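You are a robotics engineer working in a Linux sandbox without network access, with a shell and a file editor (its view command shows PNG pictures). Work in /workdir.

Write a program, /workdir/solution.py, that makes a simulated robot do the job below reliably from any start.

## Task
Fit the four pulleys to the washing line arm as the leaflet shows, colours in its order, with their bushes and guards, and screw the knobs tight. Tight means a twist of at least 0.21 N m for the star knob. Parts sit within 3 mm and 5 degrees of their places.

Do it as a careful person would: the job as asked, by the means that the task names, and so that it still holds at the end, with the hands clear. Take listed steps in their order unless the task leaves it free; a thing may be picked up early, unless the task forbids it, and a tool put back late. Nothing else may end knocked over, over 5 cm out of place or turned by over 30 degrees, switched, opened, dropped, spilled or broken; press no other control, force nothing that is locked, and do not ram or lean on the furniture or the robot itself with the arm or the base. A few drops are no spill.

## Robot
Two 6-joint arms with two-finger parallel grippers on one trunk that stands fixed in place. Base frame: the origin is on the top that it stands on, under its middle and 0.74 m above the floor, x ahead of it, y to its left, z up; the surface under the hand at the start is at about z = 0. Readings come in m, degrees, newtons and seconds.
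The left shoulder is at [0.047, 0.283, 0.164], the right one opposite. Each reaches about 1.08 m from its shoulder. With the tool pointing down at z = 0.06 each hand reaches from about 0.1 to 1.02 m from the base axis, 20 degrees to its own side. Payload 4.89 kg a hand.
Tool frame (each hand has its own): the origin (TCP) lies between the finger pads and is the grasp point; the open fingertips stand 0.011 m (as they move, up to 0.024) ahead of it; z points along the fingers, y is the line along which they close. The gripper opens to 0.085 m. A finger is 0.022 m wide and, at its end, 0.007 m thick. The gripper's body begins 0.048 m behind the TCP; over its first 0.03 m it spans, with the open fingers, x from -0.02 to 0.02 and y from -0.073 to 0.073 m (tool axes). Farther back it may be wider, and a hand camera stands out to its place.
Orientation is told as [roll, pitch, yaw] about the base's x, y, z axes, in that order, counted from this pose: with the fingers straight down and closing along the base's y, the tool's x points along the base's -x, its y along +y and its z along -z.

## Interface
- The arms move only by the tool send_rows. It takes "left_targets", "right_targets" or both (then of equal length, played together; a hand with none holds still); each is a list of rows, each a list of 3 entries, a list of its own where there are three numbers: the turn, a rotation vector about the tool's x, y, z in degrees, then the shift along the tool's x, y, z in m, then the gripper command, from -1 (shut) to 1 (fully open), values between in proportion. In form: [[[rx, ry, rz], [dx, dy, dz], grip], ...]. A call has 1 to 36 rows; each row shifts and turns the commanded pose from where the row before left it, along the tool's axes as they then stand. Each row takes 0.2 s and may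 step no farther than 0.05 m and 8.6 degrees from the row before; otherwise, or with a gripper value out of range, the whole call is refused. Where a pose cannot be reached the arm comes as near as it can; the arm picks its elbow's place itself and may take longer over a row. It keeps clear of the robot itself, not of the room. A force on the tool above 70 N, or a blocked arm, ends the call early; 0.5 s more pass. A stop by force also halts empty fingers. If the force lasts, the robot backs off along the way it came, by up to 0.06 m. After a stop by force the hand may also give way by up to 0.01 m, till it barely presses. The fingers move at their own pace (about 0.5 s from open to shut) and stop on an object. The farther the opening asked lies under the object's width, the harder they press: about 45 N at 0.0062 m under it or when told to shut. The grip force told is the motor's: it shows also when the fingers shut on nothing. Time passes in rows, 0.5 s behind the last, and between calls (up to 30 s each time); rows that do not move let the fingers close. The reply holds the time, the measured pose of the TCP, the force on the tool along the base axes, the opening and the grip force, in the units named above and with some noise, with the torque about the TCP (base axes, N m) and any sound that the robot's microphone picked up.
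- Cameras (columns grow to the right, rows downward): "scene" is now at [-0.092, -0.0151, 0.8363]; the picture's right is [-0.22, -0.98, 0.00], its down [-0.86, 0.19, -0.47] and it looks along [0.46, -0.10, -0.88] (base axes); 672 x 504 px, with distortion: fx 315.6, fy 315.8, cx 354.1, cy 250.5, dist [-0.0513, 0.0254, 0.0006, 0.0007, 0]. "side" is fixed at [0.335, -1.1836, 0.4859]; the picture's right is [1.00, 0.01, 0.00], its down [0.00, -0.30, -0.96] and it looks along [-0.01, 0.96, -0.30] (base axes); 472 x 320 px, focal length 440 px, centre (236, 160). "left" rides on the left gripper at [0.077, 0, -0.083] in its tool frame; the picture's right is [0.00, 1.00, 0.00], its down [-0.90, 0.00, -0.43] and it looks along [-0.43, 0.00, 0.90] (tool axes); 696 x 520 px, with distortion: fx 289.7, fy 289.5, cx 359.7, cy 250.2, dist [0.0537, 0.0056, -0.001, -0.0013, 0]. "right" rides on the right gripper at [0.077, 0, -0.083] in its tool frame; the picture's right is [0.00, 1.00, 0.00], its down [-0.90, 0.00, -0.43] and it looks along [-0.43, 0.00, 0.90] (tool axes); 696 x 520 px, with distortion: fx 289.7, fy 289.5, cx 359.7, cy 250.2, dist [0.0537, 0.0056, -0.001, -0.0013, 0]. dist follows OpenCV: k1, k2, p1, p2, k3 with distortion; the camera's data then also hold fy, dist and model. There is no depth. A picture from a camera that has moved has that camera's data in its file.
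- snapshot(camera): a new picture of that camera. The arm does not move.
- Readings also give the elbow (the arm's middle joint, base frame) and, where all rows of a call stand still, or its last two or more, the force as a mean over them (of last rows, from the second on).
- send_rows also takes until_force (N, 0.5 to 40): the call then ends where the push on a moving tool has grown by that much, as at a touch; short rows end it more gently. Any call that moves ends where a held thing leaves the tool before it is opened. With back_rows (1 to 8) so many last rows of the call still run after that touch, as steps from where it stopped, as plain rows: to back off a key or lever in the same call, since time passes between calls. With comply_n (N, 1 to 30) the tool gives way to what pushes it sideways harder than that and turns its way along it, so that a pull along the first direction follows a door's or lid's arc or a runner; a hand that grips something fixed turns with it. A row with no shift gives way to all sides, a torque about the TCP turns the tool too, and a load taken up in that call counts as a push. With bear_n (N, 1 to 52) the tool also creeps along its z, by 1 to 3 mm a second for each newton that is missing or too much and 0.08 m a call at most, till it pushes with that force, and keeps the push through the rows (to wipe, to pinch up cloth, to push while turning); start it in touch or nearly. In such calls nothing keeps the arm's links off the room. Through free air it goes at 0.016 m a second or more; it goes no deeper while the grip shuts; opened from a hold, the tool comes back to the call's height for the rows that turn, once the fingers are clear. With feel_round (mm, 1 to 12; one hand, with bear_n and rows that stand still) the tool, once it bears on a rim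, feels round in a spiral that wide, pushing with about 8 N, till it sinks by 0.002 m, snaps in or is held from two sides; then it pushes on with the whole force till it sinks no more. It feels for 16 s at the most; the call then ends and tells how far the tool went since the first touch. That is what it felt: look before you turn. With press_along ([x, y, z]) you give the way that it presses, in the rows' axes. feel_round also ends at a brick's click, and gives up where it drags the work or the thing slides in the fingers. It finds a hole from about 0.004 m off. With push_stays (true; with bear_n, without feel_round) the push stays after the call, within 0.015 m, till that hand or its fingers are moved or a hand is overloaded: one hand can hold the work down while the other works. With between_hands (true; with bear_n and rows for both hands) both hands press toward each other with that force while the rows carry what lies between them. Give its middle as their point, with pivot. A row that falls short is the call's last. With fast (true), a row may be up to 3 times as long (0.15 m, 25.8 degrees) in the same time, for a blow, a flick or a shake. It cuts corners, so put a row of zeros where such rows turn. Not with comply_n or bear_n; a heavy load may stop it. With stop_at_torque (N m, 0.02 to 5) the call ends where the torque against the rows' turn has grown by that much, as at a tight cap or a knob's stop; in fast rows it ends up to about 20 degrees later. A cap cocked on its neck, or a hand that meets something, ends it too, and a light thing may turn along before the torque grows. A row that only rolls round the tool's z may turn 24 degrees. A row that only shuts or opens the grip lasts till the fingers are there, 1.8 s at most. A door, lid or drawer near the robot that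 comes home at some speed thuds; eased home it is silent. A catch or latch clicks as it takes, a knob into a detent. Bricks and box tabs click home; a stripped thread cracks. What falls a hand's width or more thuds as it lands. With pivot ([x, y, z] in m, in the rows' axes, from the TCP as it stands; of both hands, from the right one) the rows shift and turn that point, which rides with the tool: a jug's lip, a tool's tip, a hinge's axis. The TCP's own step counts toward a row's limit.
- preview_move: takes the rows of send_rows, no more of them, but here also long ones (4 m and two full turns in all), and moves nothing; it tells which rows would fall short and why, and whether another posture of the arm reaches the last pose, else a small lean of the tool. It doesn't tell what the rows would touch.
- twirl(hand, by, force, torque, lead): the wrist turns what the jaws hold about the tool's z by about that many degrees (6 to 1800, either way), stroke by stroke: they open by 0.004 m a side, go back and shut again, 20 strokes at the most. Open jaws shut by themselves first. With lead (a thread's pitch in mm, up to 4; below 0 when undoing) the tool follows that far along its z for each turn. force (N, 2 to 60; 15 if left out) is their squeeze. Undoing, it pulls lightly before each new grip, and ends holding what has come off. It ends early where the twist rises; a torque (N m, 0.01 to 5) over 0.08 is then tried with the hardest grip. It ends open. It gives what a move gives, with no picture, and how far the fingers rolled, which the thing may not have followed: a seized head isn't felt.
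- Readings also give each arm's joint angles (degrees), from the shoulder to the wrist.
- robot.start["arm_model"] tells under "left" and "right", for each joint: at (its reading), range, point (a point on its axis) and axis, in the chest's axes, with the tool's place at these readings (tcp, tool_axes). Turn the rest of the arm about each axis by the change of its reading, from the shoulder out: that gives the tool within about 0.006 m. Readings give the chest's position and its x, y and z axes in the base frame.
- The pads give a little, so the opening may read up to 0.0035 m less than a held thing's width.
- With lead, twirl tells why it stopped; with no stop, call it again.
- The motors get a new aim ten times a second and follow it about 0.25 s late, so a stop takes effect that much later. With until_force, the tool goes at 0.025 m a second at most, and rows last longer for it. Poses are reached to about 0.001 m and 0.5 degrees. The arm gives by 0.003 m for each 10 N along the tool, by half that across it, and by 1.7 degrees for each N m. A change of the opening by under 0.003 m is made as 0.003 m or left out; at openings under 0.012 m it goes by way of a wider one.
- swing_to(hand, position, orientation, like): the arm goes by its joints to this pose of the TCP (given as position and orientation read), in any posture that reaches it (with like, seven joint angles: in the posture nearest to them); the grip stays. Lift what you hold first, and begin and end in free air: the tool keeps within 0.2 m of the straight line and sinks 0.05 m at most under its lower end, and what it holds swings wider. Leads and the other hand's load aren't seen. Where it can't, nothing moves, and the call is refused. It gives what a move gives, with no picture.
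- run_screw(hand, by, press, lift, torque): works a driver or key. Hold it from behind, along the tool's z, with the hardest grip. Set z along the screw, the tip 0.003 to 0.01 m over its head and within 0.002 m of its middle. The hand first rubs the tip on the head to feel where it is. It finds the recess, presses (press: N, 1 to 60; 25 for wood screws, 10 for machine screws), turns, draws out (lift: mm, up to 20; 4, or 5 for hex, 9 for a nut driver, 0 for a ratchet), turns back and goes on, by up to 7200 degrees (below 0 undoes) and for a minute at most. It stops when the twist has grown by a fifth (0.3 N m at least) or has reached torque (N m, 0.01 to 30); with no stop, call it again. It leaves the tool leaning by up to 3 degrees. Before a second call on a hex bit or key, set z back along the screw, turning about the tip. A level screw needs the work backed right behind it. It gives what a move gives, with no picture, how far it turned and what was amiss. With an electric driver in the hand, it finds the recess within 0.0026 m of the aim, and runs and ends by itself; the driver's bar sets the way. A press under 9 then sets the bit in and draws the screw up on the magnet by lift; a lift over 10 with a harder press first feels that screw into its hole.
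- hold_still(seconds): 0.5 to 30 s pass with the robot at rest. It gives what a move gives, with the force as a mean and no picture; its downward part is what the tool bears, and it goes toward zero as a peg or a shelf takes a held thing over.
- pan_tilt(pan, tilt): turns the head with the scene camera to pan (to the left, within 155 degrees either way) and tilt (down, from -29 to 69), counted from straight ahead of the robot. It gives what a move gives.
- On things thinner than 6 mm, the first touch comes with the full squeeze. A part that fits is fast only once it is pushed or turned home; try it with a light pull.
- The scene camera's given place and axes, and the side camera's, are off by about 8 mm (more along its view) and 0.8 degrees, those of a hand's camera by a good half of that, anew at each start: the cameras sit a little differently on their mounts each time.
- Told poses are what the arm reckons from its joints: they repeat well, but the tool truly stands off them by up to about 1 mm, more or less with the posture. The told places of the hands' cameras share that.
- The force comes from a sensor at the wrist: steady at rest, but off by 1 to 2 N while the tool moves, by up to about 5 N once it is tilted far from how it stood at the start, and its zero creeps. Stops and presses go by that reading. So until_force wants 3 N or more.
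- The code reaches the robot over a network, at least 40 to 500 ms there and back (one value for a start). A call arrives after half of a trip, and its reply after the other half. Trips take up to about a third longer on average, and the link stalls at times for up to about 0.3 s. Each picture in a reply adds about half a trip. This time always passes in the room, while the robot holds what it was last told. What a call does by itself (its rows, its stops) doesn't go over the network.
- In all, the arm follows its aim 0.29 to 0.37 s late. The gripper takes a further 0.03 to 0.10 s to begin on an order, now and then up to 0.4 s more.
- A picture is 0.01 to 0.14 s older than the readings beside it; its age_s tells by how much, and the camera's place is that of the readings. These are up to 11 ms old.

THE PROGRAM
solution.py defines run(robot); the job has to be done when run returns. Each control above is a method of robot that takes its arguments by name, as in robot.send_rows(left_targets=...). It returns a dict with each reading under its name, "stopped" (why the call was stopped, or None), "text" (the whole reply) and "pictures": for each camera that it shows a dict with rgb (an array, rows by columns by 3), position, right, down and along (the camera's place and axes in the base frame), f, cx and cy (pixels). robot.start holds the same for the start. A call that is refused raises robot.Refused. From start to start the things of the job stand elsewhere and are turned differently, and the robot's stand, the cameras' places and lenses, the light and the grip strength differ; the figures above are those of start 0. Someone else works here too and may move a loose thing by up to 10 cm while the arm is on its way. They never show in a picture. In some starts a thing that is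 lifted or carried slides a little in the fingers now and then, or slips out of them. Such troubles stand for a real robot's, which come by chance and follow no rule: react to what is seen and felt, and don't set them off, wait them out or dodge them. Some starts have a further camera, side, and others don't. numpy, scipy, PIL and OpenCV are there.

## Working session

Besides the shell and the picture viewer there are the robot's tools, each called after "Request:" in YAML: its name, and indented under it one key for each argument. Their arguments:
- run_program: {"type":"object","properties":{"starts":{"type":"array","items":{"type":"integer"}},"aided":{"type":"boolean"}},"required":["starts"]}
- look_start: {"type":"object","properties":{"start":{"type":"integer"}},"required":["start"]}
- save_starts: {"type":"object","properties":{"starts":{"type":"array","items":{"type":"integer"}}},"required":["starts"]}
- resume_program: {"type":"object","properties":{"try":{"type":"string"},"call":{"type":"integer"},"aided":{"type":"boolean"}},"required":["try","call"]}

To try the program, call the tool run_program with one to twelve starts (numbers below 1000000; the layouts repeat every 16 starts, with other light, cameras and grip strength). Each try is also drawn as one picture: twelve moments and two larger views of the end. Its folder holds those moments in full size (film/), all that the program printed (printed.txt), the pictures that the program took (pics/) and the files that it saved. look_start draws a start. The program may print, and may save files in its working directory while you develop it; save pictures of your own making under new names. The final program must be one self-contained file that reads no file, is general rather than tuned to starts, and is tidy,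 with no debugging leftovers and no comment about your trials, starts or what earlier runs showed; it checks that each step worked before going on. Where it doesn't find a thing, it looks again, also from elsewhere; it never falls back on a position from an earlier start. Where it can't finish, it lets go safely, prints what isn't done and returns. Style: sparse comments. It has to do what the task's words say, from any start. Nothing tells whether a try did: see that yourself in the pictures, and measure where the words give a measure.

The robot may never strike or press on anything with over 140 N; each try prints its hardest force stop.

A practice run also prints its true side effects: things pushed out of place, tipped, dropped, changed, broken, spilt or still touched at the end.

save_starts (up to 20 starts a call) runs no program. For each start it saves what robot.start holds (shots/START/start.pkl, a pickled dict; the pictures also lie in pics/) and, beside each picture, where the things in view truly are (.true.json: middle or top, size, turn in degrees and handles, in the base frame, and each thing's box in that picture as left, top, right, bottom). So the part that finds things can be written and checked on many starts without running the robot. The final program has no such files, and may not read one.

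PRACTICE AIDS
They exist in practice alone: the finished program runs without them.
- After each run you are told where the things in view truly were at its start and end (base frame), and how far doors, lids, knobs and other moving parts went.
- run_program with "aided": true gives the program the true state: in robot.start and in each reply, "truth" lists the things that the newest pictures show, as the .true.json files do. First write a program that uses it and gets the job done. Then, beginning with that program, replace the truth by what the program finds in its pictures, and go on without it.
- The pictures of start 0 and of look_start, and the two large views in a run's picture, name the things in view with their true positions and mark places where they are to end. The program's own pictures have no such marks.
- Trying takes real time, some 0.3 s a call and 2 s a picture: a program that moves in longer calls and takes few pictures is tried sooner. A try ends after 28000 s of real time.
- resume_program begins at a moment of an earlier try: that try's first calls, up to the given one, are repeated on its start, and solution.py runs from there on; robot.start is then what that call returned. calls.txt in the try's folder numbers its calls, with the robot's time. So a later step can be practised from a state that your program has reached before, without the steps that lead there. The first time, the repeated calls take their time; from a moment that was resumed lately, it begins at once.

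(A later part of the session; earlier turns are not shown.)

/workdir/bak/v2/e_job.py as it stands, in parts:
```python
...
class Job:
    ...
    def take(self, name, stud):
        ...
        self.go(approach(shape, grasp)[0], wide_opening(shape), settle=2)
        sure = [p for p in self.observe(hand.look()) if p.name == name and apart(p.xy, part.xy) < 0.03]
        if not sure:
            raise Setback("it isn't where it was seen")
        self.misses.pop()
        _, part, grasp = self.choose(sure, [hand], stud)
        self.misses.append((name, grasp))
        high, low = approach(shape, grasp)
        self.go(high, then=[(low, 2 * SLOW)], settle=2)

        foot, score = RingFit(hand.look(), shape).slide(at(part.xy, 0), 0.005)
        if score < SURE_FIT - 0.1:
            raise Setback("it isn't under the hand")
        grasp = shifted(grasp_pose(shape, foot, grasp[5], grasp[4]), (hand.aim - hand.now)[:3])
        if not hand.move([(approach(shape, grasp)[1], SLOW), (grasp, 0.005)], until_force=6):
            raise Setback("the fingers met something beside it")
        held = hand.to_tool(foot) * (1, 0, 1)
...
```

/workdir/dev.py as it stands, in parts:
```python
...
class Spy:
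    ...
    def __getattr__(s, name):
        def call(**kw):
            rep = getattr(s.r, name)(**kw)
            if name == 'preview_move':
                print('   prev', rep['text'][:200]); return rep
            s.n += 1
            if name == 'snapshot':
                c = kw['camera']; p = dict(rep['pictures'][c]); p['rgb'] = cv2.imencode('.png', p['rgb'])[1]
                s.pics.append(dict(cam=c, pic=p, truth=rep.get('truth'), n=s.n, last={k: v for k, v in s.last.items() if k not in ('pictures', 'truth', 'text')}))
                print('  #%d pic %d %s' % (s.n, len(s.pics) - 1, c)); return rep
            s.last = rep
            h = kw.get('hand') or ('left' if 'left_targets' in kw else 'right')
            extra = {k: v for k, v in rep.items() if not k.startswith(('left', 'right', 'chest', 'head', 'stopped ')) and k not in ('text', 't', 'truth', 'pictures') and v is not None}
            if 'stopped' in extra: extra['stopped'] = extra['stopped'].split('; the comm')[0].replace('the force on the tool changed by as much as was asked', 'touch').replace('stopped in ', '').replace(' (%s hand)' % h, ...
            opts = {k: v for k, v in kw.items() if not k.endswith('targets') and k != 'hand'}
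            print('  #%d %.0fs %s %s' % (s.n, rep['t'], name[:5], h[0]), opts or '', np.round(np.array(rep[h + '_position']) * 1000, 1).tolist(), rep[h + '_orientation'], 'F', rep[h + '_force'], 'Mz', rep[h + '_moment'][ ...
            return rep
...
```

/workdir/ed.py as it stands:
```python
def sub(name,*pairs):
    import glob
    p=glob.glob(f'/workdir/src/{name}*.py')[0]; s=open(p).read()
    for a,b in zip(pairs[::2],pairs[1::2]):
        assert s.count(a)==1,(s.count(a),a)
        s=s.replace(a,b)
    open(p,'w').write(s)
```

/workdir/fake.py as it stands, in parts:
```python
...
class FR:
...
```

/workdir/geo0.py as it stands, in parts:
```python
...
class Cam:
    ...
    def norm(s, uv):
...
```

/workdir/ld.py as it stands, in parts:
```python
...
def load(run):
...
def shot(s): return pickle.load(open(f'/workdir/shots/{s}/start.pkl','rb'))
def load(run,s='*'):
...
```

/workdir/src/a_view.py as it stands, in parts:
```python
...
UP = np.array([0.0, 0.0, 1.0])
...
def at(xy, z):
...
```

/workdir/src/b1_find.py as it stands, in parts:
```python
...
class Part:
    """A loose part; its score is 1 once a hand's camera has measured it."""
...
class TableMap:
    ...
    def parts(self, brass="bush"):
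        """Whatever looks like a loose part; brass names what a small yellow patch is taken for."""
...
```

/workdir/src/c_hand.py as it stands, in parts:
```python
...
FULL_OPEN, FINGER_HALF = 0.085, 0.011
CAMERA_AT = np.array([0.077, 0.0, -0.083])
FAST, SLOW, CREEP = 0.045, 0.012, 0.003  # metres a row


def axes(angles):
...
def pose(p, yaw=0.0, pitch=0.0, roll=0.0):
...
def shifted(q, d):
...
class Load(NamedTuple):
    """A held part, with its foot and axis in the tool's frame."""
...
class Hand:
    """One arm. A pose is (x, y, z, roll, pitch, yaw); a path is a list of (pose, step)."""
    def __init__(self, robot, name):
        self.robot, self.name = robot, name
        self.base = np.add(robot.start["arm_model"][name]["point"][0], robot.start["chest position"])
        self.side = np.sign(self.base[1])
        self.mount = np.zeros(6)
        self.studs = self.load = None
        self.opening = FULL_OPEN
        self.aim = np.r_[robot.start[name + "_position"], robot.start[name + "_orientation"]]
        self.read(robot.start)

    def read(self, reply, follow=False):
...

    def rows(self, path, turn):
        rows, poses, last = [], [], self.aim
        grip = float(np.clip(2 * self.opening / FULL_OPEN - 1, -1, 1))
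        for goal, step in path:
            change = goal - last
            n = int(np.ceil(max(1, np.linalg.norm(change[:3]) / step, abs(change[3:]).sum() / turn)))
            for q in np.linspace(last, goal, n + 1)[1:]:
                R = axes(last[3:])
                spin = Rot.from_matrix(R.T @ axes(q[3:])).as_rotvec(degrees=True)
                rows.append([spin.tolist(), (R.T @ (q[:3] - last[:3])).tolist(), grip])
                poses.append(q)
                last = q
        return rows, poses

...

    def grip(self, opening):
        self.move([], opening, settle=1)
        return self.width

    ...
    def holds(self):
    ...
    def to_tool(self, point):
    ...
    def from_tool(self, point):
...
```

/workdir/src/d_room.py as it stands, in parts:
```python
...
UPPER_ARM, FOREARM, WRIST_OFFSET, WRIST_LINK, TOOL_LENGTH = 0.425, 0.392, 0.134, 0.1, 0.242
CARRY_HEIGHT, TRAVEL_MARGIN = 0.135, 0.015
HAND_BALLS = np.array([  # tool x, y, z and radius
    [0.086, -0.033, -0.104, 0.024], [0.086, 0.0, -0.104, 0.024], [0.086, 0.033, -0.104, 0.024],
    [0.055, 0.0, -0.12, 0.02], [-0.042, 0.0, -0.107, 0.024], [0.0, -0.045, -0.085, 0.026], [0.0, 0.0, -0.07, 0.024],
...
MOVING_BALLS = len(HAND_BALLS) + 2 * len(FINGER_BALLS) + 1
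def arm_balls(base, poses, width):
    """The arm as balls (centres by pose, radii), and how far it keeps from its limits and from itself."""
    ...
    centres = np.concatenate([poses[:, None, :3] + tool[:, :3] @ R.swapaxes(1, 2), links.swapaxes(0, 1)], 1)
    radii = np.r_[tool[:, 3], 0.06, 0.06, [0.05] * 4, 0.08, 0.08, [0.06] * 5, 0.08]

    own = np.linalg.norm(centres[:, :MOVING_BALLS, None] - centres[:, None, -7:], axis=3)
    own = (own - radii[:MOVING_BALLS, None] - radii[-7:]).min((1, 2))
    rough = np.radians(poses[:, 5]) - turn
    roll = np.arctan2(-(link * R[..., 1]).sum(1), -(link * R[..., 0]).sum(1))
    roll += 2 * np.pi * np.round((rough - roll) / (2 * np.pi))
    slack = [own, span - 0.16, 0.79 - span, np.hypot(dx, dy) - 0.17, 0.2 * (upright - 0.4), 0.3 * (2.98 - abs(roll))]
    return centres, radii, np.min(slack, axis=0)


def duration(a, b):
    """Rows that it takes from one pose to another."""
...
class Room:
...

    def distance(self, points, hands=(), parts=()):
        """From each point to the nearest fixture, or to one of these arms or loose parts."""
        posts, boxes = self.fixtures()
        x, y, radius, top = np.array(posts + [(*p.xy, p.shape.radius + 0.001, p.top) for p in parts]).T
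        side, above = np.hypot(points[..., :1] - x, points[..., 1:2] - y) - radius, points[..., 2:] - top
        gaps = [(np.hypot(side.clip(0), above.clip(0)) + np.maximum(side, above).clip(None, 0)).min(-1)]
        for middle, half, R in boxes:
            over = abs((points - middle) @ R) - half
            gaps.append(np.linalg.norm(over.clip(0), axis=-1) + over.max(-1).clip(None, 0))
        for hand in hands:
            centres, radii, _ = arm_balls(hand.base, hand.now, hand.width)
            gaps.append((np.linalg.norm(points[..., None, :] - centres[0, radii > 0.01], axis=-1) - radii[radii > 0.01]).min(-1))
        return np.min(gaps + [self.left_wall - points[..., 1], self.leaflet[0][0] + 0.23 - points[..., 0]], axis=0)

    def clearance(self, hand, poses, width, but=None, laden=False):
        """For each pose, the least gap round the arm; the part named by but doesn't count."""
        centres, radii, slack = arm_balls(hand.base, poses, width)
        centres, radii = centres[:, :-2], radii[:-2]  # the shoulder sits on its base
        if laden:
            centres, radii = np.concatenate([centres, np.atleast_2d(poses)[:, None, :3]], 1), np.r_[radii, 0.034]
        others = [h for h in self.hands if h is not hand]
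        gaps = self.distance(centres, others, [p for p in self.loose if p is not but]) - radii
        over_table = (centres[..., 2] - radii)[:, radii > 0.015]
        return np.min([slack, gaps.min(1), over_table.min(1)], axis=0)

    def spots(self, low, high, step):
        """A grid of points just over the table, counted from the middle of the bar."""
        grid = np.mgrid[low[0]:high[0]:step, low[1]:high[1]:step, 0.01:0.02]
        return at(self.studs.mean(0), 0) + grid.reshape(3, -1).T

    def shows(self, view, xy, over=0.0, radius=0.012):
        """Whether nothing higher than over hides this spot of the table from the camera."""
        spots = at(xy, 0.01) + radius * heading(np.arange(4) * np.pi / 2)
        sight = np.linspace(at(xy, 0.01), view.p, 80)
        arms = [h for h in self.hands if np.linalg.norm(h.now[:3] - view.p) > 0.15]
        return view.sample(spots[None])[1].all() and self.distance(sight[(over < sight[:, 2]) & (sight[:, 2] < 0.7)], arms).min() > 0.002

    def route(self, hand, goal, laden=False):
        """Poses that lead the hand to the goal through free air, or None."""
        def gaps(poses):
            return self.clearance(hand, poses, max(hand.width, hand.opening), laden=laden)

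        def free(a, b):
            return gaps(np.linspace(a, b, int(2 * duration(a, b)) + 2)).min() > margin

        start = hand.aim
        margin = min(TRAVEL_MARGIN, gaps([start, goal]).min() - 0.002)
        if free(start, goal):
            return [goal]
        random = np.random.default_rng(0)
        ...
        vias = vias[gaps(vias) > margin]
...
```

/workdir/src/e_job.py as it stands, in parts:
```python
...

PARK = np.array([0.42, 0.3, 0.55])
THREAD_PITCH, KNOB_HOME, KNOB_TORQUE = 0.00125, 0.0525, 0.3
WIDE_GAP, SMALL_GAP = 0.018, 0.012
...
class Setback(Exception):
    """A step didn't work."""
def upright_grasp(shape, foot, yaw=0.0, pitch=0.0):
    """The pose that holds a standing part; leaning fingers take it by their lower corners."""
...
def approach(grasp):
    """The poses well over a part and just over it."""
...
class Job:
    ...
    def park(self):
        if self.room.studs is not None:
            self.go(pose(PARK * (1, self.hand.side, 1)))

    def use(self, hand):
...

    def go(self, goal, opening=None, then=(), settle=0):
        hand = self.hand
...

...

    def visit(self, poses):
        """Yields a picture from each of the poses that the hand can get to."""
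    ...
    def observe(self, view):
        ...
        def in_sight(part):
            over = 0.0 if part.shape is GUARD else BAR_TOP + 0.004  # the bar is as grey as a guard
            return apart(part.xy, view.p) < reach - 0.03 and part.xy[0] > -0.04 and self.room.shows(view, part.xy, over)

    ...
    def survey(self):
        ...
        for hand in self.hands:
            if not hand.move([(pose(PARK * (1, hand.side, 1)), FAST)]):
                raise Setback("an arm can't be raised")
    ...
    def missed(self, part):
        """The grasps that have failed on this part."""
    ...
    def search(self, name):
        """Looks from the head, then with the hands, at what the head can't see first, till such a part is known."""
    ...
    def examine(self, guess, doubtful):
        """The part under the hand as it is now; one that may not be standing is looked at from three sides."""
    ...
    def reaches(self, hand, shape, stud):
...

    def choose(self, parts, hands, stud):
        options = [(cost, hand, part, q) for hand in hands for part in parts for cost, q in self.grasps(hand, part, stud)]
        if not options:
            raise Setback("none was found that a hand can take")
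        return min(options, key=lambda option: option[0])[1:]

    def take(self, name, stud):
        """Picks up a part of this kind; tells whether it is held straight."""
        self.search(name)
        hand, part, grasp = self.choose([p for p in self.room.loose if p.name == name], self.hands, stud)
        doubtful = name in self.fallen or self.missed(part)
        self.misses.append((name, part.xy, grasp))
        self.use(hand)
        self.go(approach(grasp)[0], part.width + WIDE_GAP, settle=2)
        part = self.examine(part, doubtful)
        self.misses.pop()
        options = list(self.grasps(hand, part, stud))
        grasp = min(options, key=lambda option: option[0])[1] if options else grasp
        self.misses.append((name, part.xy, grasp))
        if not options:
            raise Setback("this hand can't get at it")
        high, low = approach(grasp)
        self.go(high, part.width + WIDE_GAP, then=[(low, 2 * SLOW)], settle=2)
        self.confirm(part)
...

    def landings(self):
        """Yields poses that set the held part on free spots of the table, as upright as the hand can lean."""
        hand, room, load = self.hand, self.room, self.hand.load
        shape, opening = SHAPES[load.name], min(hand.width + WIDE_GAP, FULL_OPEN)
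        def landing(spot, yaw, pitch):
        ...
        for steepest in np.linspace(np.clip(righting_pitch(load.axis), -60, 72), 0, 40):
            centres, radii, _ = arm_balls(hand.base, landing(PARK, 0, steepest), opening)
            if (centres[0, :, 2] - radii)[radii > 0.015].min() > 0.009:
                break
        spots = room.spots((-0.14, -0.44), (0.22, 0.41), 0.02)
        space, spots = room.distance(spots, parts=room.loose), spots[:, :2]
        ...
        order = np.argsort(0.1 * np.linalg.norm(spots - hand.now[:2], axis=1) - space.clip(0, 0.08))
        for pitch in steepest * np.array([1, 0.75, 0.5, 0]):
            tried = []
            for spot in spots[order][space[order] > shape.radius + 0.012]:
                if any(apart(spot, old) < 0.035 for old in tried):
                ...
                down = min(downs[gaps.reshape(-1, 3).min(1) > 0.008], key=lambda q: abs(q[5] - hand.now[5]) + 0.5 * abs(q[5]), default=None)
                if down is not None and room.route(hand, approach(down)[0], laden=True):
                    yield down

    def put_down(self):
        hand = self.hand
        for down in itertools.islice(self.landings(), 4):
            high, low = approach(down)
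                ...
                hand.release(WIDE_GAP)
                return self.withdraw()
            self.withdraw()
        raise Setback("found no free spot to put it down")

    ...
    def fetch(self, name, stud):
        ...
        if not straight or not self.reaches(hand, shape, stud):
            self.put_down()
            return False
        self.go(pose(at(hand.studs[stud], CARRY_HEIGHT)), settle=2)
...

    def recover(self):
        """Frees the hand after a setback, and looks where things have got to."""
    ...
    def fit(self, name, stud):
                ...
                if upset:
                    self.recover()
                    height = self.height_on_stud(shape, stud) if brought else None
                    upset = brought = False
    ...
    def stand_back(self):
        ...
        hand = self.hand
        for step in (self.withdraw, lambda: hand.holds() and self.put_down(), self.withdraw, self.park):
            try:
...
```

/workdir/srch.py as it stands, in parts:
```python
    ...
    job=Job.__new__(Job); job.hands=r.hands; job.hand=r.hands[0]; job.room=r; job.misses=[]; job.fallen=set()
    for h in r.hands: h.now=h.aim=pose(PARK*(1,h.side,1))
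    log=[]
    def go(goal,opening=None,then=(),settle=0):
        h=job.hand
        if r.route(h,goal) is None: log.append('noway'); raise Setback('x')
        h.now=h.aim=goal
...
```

```bash
cd /workdir && cp -r src bak/v4 && grep -h -m3 'prev' runs/00*/log.txt runs/00*/printed.txt 2>/dev/null | cut -c1-300 | sort | uniq -c | sort -rn | head -5; cat > t.py <<'E'
from fake import *
import re
def rd(l): return [np.array(eval(x)) for x in re.findall(r'\[[^\]]*\]',l)]
rows=[]
for f in sorted(glob.glob('runs/01[23]_start*/log.txt')):
    s=int(f.split('start')[1].split('/')[0]); st=shot(s%16); hs=[Hand(FR(st),n) for n in ('left','right')]
    for l in open(f):
        if ' send_ ' in l:
            h=hs[l.split()[3]=='r']; o=hs[l.split()[3]!='r']; a=rd(l); q=np.r_[a[0]/1000,a[1]]; w=float(re.search(r' w([\d.]+)',l)[1])/1000 if re.search(r' w([\d.]+)',l) else 0
            C,R,sl=arm_balls(h.base,q,w); own=(np.linalg.norm(C[0,:,None]-C[0,None,-7:],axis=2)-R[:,None]-R[-7:])[:MOVING_BALLS]
            C2,R2,_=arm_balls(o.base,pose(PARK*(1,o.side,1)),.085); oth=(np.linalg.norm(C[0,:,None]-C2[0,None],axis=2)-R[:,None]-R2).min()
            rows.append([s,*(q[:3]*1000),*q[4:],own.min()*1000,own.min(1).argmin(),oth*1000])
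r=np.array(rows); np.set_printoptions(precision=0)
for c in (6,8):
    a=r[np.argsort(r[:,c])]; seen=[]
    for x in a[:150]:
        k=(x[0],round(x[4]/10),round(x[5]/20))
        if k not in seen and len(seen)<12: seen.append(k); print(x)
    print()
E
python t.py
```

```text
[   3.  168. -360.   29.   45.   30.   11.   16.  412.]
[   7.  196. -308.   95.  -10. -135.   11.   13.  412.]
[   3.  203. -364.   85.   35.   -0.   12.   16.  373.]
[  51.  167. -359.   40.   45.   31.   12.   16.  412.]
[   3.  203. -365.   85.   35.    0.   12.   16.  373.]
[  51.  204. -365.   84.   35.    0.   12.   16.  373.]
[   7.  199. -315.   96.  -10. -165.   13.   18.  413.]
[  39.  197. -301.   95.  -10. -120.   14.   13.  402.]
[  51.  316. -429.   96.  -10.  -45.   14.   14.  307.]
[   6.  153. -311.   34.   35.   60.   14.   16.  369.]
[   2.  221. -264.   60.   15.   -0.   14.   14.  413.]
[  11.  137. -273.   34.   25.   75.   14.   16.  341.]

[  50.  220. -263.   58.   -0.  -60.  252.   26.   12.]
[ 46. 103. 148. 130.  -0.  59. 252.  26.  13.]
[ 42. 257. 276.  48.   0.  45. 252.  26.  13.]
[  3. 167. 367.  51. -15. 165. 252.  26.  13.]
[ 51. 167. 367.  51. -15. 165. 252.  26.  14.]
[ 11. 239. 193.  47.   0.  15. 252.  26.  14.]
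[ 10. 257. 276.  48.   0.  45. 252.  26.  14.]
[  40.  184.  195.   56.    0. -166.  252.   26.   14.]
[ 48. 268. 240.  47.  -1. -45. 252.  26.  14.]
[  4. 119. 169.  52. -15.  75. 231.  26.  15.]
[  40.  216. -300.   57.    0. -135.  252.   26.   17.]
[ 11. 107. 136.  46.  -0. 135. 244.  26.  17.]
```

```bash
cd /workdir && grep -n 'preview' *.py | grep -v solution | cut -c1-220; grep -rh -m2 -i 'in reach' runs/*/printed.txt runs/*/log.txt runs/*/*.txt 2>/dev/null | cut -c1-600 | head -4
```

```text
dev.py:11:            if name == 'preview_move':
exp2.py:9:        return robot.r.preview_move(**{h.name + '_targets': rows})['text']
[0.06, -0.07, 0.02] {'stopped': None, 'text': 'every row is in reach', 'every row is in reach': '', 'truth': [{'name': 'brass bush', 'centre': [0.431, 0.262, 0.011], 'size': [0.026, 0.026, 0.022], 'yaw': -167.0, 'tilt': 0, 'foot_top_z': [0.0, 0.022]}, {'name': 'green pulley', 'centre': [0.268, 0.24, 0.009], 'size': [0.052, 0.051, 0.017], 'yaw': 111.0, 'tilt': 0, 'foot_top_z': [0.0, 0.017]}, {'name': 'line guard', 'centre': [0.302, -0.312, 0.008], 'size': [0.059, 0.059, 0.016], 'yaw': -36.0, 'tilt': 0, 'foot_top_z': [0.0, 0.016]}, {'name': 'brass bush', 'centre': [0.44, -0.004, 0.011], 'size': 
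{'every row is in reach', "the arm would meet the robot's body", 'joint 6 at its end (1 is at the shoulder)'}
[0.06, -0.07, 0.02] {'stopped': None, 'text': 'every row is in reach', 'every row is in reach': '', 'truth': [{'name': 'brass bush', 'centre': [0.431, 0.262, 0.011], 'size': [0.026, 0.026, 0.022], 'yaw': -167.0, 'tilt': 0, 'foot_top_z': [0.0, 0.022]}, {'name': 'green pulley', 'centre': [0.268, 0.24, 0.009], 'size': [0.052, 0.051, 0.017], 'yaw': 111.0, 'tilt': 0, 'foot_top_z': [0.0, 0.017]}, {'name': 'line guard', 'centre': [0.302, -0.312, 0.008], 'size': [0.059, 0.059, 0.016], 'yaw': -36.0, 'tilt': 0, 'foot_top_z': [0.0, 0.016]}, {'name': 'brass bush', 'centre': [0.44, -0.004, 0.011], 'size': 
{'every row is in reach', "the arm would meet the robot's body", 'joint 6 at its end (1 is at the shoulder)'}
```

```bash
cd /workdir && cat > t.py <<'E'
from ed import sub
s=open('src/c_hand.py').read()
a=s.index('    def rows(self'); b=s.index('    def grip(')
sub('c_',s[a:b],'''    def steps(self, path, turn=8.0):
        poses = [self.aim]
        for goal, step in path:
            change = goal - poses[-1]
            n = int(np.ceil(max(1, np.linalg.norm(change[:3]) / step, abs(change[3:]).sum() / turn)))
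            poses.extend(np.linspace(poses[-1], goal, n + 1)[1:])
        return poses[1:]

    def targets(self, poses):
        rows, grip = [], float(np.clip(2 * self.opening / FULL_OPEN - 1, -1, 1))
        for last, q in zip([self.aim] + poses, poses):
            R = axes(last[3:])
            spin = Rot.from_matrix(R.T @ axes(q[3:])).as_rotvec(degrees=True)
            rows.append([spin.tolist(), (R.T @ (q[:3] - last[:3])).tolist(), grip])
        return {self.name + "_targets": rows}

    def can(self, path):
        poses = self.steps(path)
        poses = poses[::-(len(poses) // MOST_ROWS + 1)][::-1]
        return "every row is in reach" in self.robot.preview_move(**self.targets(poses))["text"]

    def move(self, path, opening=None, settle=0, turn=8.0, **options):
        """Plays the path; tells whether the tool got to its end."""
        if opening is not None:
            self.opening = opening
        end = path[-1][0] if path else self.aim
        poses = self.steps(list(path) + [(end, FAST)] * settle, turn)
        while poses:
            batch, poses = poses[:MOST_ROWS], poses[MOST_ROWS:]
            reply = self.robot.send_rows(**self.targets(batch), **options)
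            self.aim = batch[-1]
            if not self.read(reply, follow="bear_n" in options):
                return False
        return True

''','''FAST, SLOW, CREEP = 0.045, 0.012, 0.003  # metres a row
''','''FAST, SLOW, CREEP = 0.045, 0.012, 0.003  # metres a row
MOST_ROWS = 36
''','''        self.side = np.sign(self.base[1])
''','''        self.side = np.sign(self.base[1])
        self.parked = pose((0.42, 0.3 * self.side, 0.55))
''')
s=open('src/d_room.py').read()
a=s.index('    def route(self')
sub('d_',s[a:],'''    def routes(self, hand, goal):
        """Yields lists of poses that lead the hand to the goal through free air, the quickest first."""
        def gaps(poses):
            return self.clearance(hand, poses, max(hand.width, hand.opening), laden=hand.holds())

        def free(a, b):
            return gaps(np.linspace(a, b, int(2 * duration(a, b)) + 2)).min() > margin

        start = hand.aim
        margin = min(TRAVEL_MARGIN, gaps([start, goal]).min() - 0.002)
        if free(start, goal):
            yield [goal]
        random = np.random.default_rng(0)
        vias = start + (goal - start) * random.uniform(-0.3, 1.3, (120, 4)).clip(0, 1)[:, [0, 0, 1, 2, 2, 3]]
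        vias[:, :3] += random.uniform((-0.15, -0.15, 0), (0.3, 0.15, 0.2), (120, 3)) * random.uniform(0.2, 1, (120, 1))
        vias = vias[gaps(vias) > margin]
        ways = itertools.product([v for v in vias if free(start, v)], [v for v in vias if free(v, goal)])
        used = set()
        for a, b in sorted(ways, key=lambda w: duration(start, w[0]) + duration(*w) + duration(w[1], goal))[:400]:
            if used.isdisjoint([tuple(a), tuple(b)]) and free(a, b):
                used.update([tuple(a), tuple(b)])
                yield [a, b, goal]
''',
'''    def distance(self, points, hands=(), parts=()):
        """From each point to the nearest fixture, or to one of these arms or loose parts."""''',
'''    def distance(self, points, arms=(), parts=()):
        """From each point to the nearest fixture, or to one of these arms (hand, pose) or loose parts."""''',
'''        for hand in hands:
            centres, radii, _ = arm_balls(hand.base, hand.now, hand.width)
''','''        for hand, q in arms:
            centres, radii, _ = arm_balls(hand.base, q, FULL_OPEN)
''',
'''"""For each pose, the least gap round the arm; the part named by but doesn't count."""''',
'''"""For each pose, the least gap round the arm while the other is parked; the part named by but doesn't count."""''',
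'others = [h for h in self.hands if h is not hand]','others = [(h, h.parked) for h in self.hands if h is not hand]',
'arms = [h for h in self.hands if np','arms = [(h, h.now) for h in self.hands if np',
'slack = [own, span','slack = [0.5 * own, span',
'CARRY_HEIGHT, TRAVEL_MARGIN = 0.135, 0.015\n','CARRY_HEIGHT, TRAVEL_MARGIN = 0.135, 0.015\nTABLE_HALF = 0.6\n',
'''    def spots(self''','''    def on_table(self, xy):
        return xy[0] > -0.04 and self.studs[:, 1].mean() - TABLE_HALF < xy[1] < self.left_wall

    def spots(self''')
s=open('src/e_job.py').read()
sub('e_','PARK = np.array([0.42, 0.3, 0.55])\n','',
'self.go(pose(PARK * (1, self.hand.side, 1)))','self.go(self.hand.parked)',
'hand.move([(pose(PARK * (1, hand.side, 1)), FAST)])','hand.move([(hand.parked, FAST)])',
'landing(PARK, 0, steepest)','landing(hand.parked, 0, steepest)',
'part.xy[0] > -0.04 and','self.room.on_table(part.xy) and',
s[s.index('    def go(self'):s.index('    def visit(')],'''    def path(self, goal, then=(), tries=2):
        """A path to the goal and on that the room and the arm allow, or None."""
        routes = itertools.islice(self.room.routes(self.hand, goal), tries)
        return next(filter(self.hand.can, ([(q, FAST) for q in route] + list(then) for route in routes)), None)

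    def gets_to(self, grasp):
        high, low = approach(grasp)
        return self.path(high, [(low, 2 * SLOW), (grasp, SLOW)]) is not None

    def go(self, goal, opening=None, then=(), settle=0):
        hand = self.hand
        if opening is not None:
            hand.opening = opening
        path = self.path(goal, then, tries=10)
        if path is None:
            raise Setback("found no free way for the arm")
        if not hand.move(path, settle=settle):
            raise Setback(f"the arm stopped on its way ({hand.reply['stopped']})")

    def withdraw(self):
        """Lifts the hand to carrying height; tells whether it got there."""
        hand = self.hand
        lifted = shifted(hand.aim, 0.025 * UP)
        back = max(0.0, CARRY_HEIGHT - lifted[2]) * axes(lifted[3:])[:, 2]
        return hand.now[2] > CARRY_HEIGHT - 0.01 or hand.move([(lifted, SLOW), (shifted(lifted, -back), 2 * SLOW)])

''',
s[s.index('    def choose(self'):s.index('        high, low = approach(grasp)\n        self.go(high, part.width')],'''    def choose(self, parts, hands, stud):
        """The part and the grasp that cost least; its hand comes into use."""
        options = [(cost, hand, part, q) for hand in hands for part in parts for cost, q in self.grasps(hand, part, stud)]
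        for _, hand, part, grasp in sorted(options, key=lambda option: option[0])[:40]:
            self.use(hand)
            hand.opening = part.width + WIDE_GAP
            if self.gets_to(grasp):
                return part, grasp
        raise Setback("none was found that a hand can take")

    def take(self, name, stud):
        """Picks up a part of this kind; tells whether it is held straight."""
        self.search(name)
        part, grasp = self.choose([p for p in self.room.loose if p.name == name], self.hands, stud)
        hand, doubtful = self.hand, name in self.fallen or self.missed(part)
        self.misses.append((name, part.xy, grasp))
        self.go(approach(grasp)[0], settle=2)
        part, grasp = self.choose([self.examine(part, doubtful)], [hand], stud)
        self.misses[-1] = (name, part.xy, grasp)
''',
'self.go(high, part.width + WIDE_GAP, then=[(low, 2 * SLOW)], settle=2)','self.go(high, then=[(low, 2 * SLOW)], settle=2)',
'''    def landings(self):
        """Yields poses that set the held part on free spots of the table, as upright as the hand can lean."""
''','''    def free_spots(self, shape, stud):
        """Places for a part on the table; first those from where it can be taken straight to the stud."""
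        room = self.room
        spots = room.spots((-0.14, -0.44), (0.22, 0.41), 0.02)
        space = room.distance(spots, parts=room.loose)
        spots, space = spots[space > shape.radius + 0.012, :2], space[space > shape.radius + 0.012]
        handy = np.zeros(len(spots), bool)
        for hand, yaw in itertools.product([h for h in self.hands if self.reaches(h, shape, stud)], (-90, -45, 0, 45)):
            grasps = [upright_grasp(shape, at(spot, z), yaw) for spot in spots for z in (0, 0.1)]
            handy |= room.clearance(hand, grasps, shape.held + WIDE_GAP).reshape(-1, 2).min(1) > 0.014
        return spots[np.argsort(0.1 * np.linalg.norm(spots - self.hand.now[:2], axis=1) - space.clip(0, 0.08) - handy)]

    def landings(self, stud):
        """Yields poses that set the held part on free spots of the table, as upright as the hand can lean."""
''',
s[s.index('        spots = room.spots((-0.14'):s.index('        for pitch in steepest')],'''        spots = self.free_spots(shape, stud)
''',
'for spot in spots[order][space[order] > shape.radius + 0.012]:','for spot in spots:',
'room.route(hand, approach(down)[0], laden=True)','self.gets_to(down)',
'def put_down(self):','def put_down(self, stud):','self.landings(), 4','self.landings(stud), 4',
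'            self.put_down()\n            return False','            self.put_down(stud)\n            return False',
'def recover(self):','def recover(self, stud):',
'''        self.withdraw()
        if hand.holds():
            return self.put_down()''','''        if not self.withdraw() and hand.reply["stopped"] is None:
            self.park()
        if hand.holds():
            return self.put_down(stud)''',
'                    self.recover()\n','                    self.recover(stud)\n',
'        self.recover()\n        return False','        self.recover(stud)\n        return False',
'hand.holds() and self.put_down()','hand.holds() and self.put_down(0)')
E
python t.py; sed -i 's/pose(PARK\*(1,h.side,1))/h.parked/; s/r.route(h,goal) is None/next(r.routes(h,goal),None) is None/' srch.py; cat plan0.py; sed -i "s/print('   prev', rep\['text'\]\[:200\]); return rep/'every row' in rep['text'] or print('   prev', rep['text'][:200].replace(chr(10), ' ')); return rep/" dev.py
```

```text
from fake import *
import sys
for s in map(int,sys.argv[1:]):
    st,r,d=room(s); j=Job(FR(st)); j.room=r; j.hands=r.hands[::-1]; j.hand=j.hands[0]
    for h in r.hands: h.now=pose(PARK*(1,h.side,1)); h.aim=h.now.copy()
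    j.hand.now=pose(at(r.studs[1],CARRY_HEIGHT)); out=[]; t=time.time()
    for p in list(r.loose):
        j.hand.now=pose(PARK*(1,-1,1))
        try: h,_,q=j.choose([p],j.hands,1)
        except Setback: out.append(f'NONE {p.name} {p.xy}'); continue
        hi,lo=approach(q); g=r.clearance(h,[q,lo,hi],p.width+WIDE_GAP,p).min()
        h.aim=hi; h.width=h.opening=0.04; way=r.route(h,pose(at(r.studs[1],CARRY_HEIGHT)),True)
        if g<0.007 or way is None: out.append(f'{p.name}({p.xy[0]:.2f},{p.xy[1]:.2f}) {h.name[0]} y{q[5]:.0f} p{q[4]:.0f} g{g*1000:.0f} w{way and len(way)}')
    print(s,'%.0fs'%(time.time()-t),'; '.join(out))
```

```bash
cd /workdir && cat > t.py <<'E'
from ed import sub
sub('e_','''            if not hand.holds():
                hand.load = None
        if not self.withdraw()''','''        if not self.withdraw()''',
'''            return self.put_down(stud)
''','''            return self.put_down(stud)
        hand.load = None
''')
E
python t.py
cat > plan0.py <<'E'
from fake import *
import sys
FR.preview_move=lambda s,**k:(print('TOO MANY') if len(list(k.values())[0])>36 else 0,{'text':'every row is in reach'})[1]
for s in map(int,sys.argv[1:]):
    st,r,d=room(s); j=Job(FR(st)); j.room=r; j.hands=r.hands; out=[]; t=time.time()
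    def park(): j.hand.now=j.hand.aim=j.hand.parked
    j.park=park; all_=list(r.loose)
    for p in all_:
      for stud in (0,3):
        for h in r.hands: h.now=h.aim=h.parked; h.load=None
        j.hand=r.hands[stud==0]; r.loose=list(all_); part=p; txt=''
        for k in range(4):
            try: _,q=j.choose([part],j.hands,stud)
            except Setback: txt+=' NONE'; break
            h=j.hand; hi,lo=approach(q); g=r.clearance(h,[q,lo,hi],p.width+WIDE_GAP,part).min()
            txt+=f' ({part.xy[0]:.2f},{part.xy[1]:.2f}){h.name[0]} y{q[5]:.0f} p{q[4]:.0f} g{g*1000:.0f}'
            if q[4]==0 and j.reaches(h,p.shape,stud): break
            h.now=q; h.load=Load(p.name,h.to_tool(part.foot),UP@axes(q[3:])); h.width=p.width; h.opening=0; h.now=h.aim=hi; r.loose.remove(part)
            down=next(j.landings(stud),None)
            if down is None: txt+=' NOSPOT'; break
            h.now=down; part=Part(p.name,h.from_tool(h.load.foot),.9); r.loose.append(part); h.load=None; h.now=h.aim=approach(down)[0]
        if k>1 or 'NO' in txt or (stud==0 and int(txt.split(' g')[1].split()[0])<7): out.append(f'{p.name}>{stud}'+txt)
    print(s,'%.0fs'%(time.time()-t),'; '.join(out))
E
nproc; for s in 0 1 2 3; do OMP_NUM_THREADS=1 python plan0.py $s $((s+4)) $((s+8)) $((s+12)) & done; wait
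```

```text
2
2 21s 
6 15s 
10 11s 
14 32s 
0 13s bush>0 (0.53,0.00)r y0 p0 g5
4 39s 
8 20s 
12 14s 
3 13s 
7 28s 
11 23s 
15 24s bush>0 (0.48,-0.21)r y0 p0 g6
1 27s 
5 40s 
9 27s 
13 19s 
```

```bash
cd /workdir && sed -i "s/\[-250:\]/[-130:]/" dev.py && cat src/*.py dev.py > solution.py && python -c "import solution"
```

```text
(no output)
```

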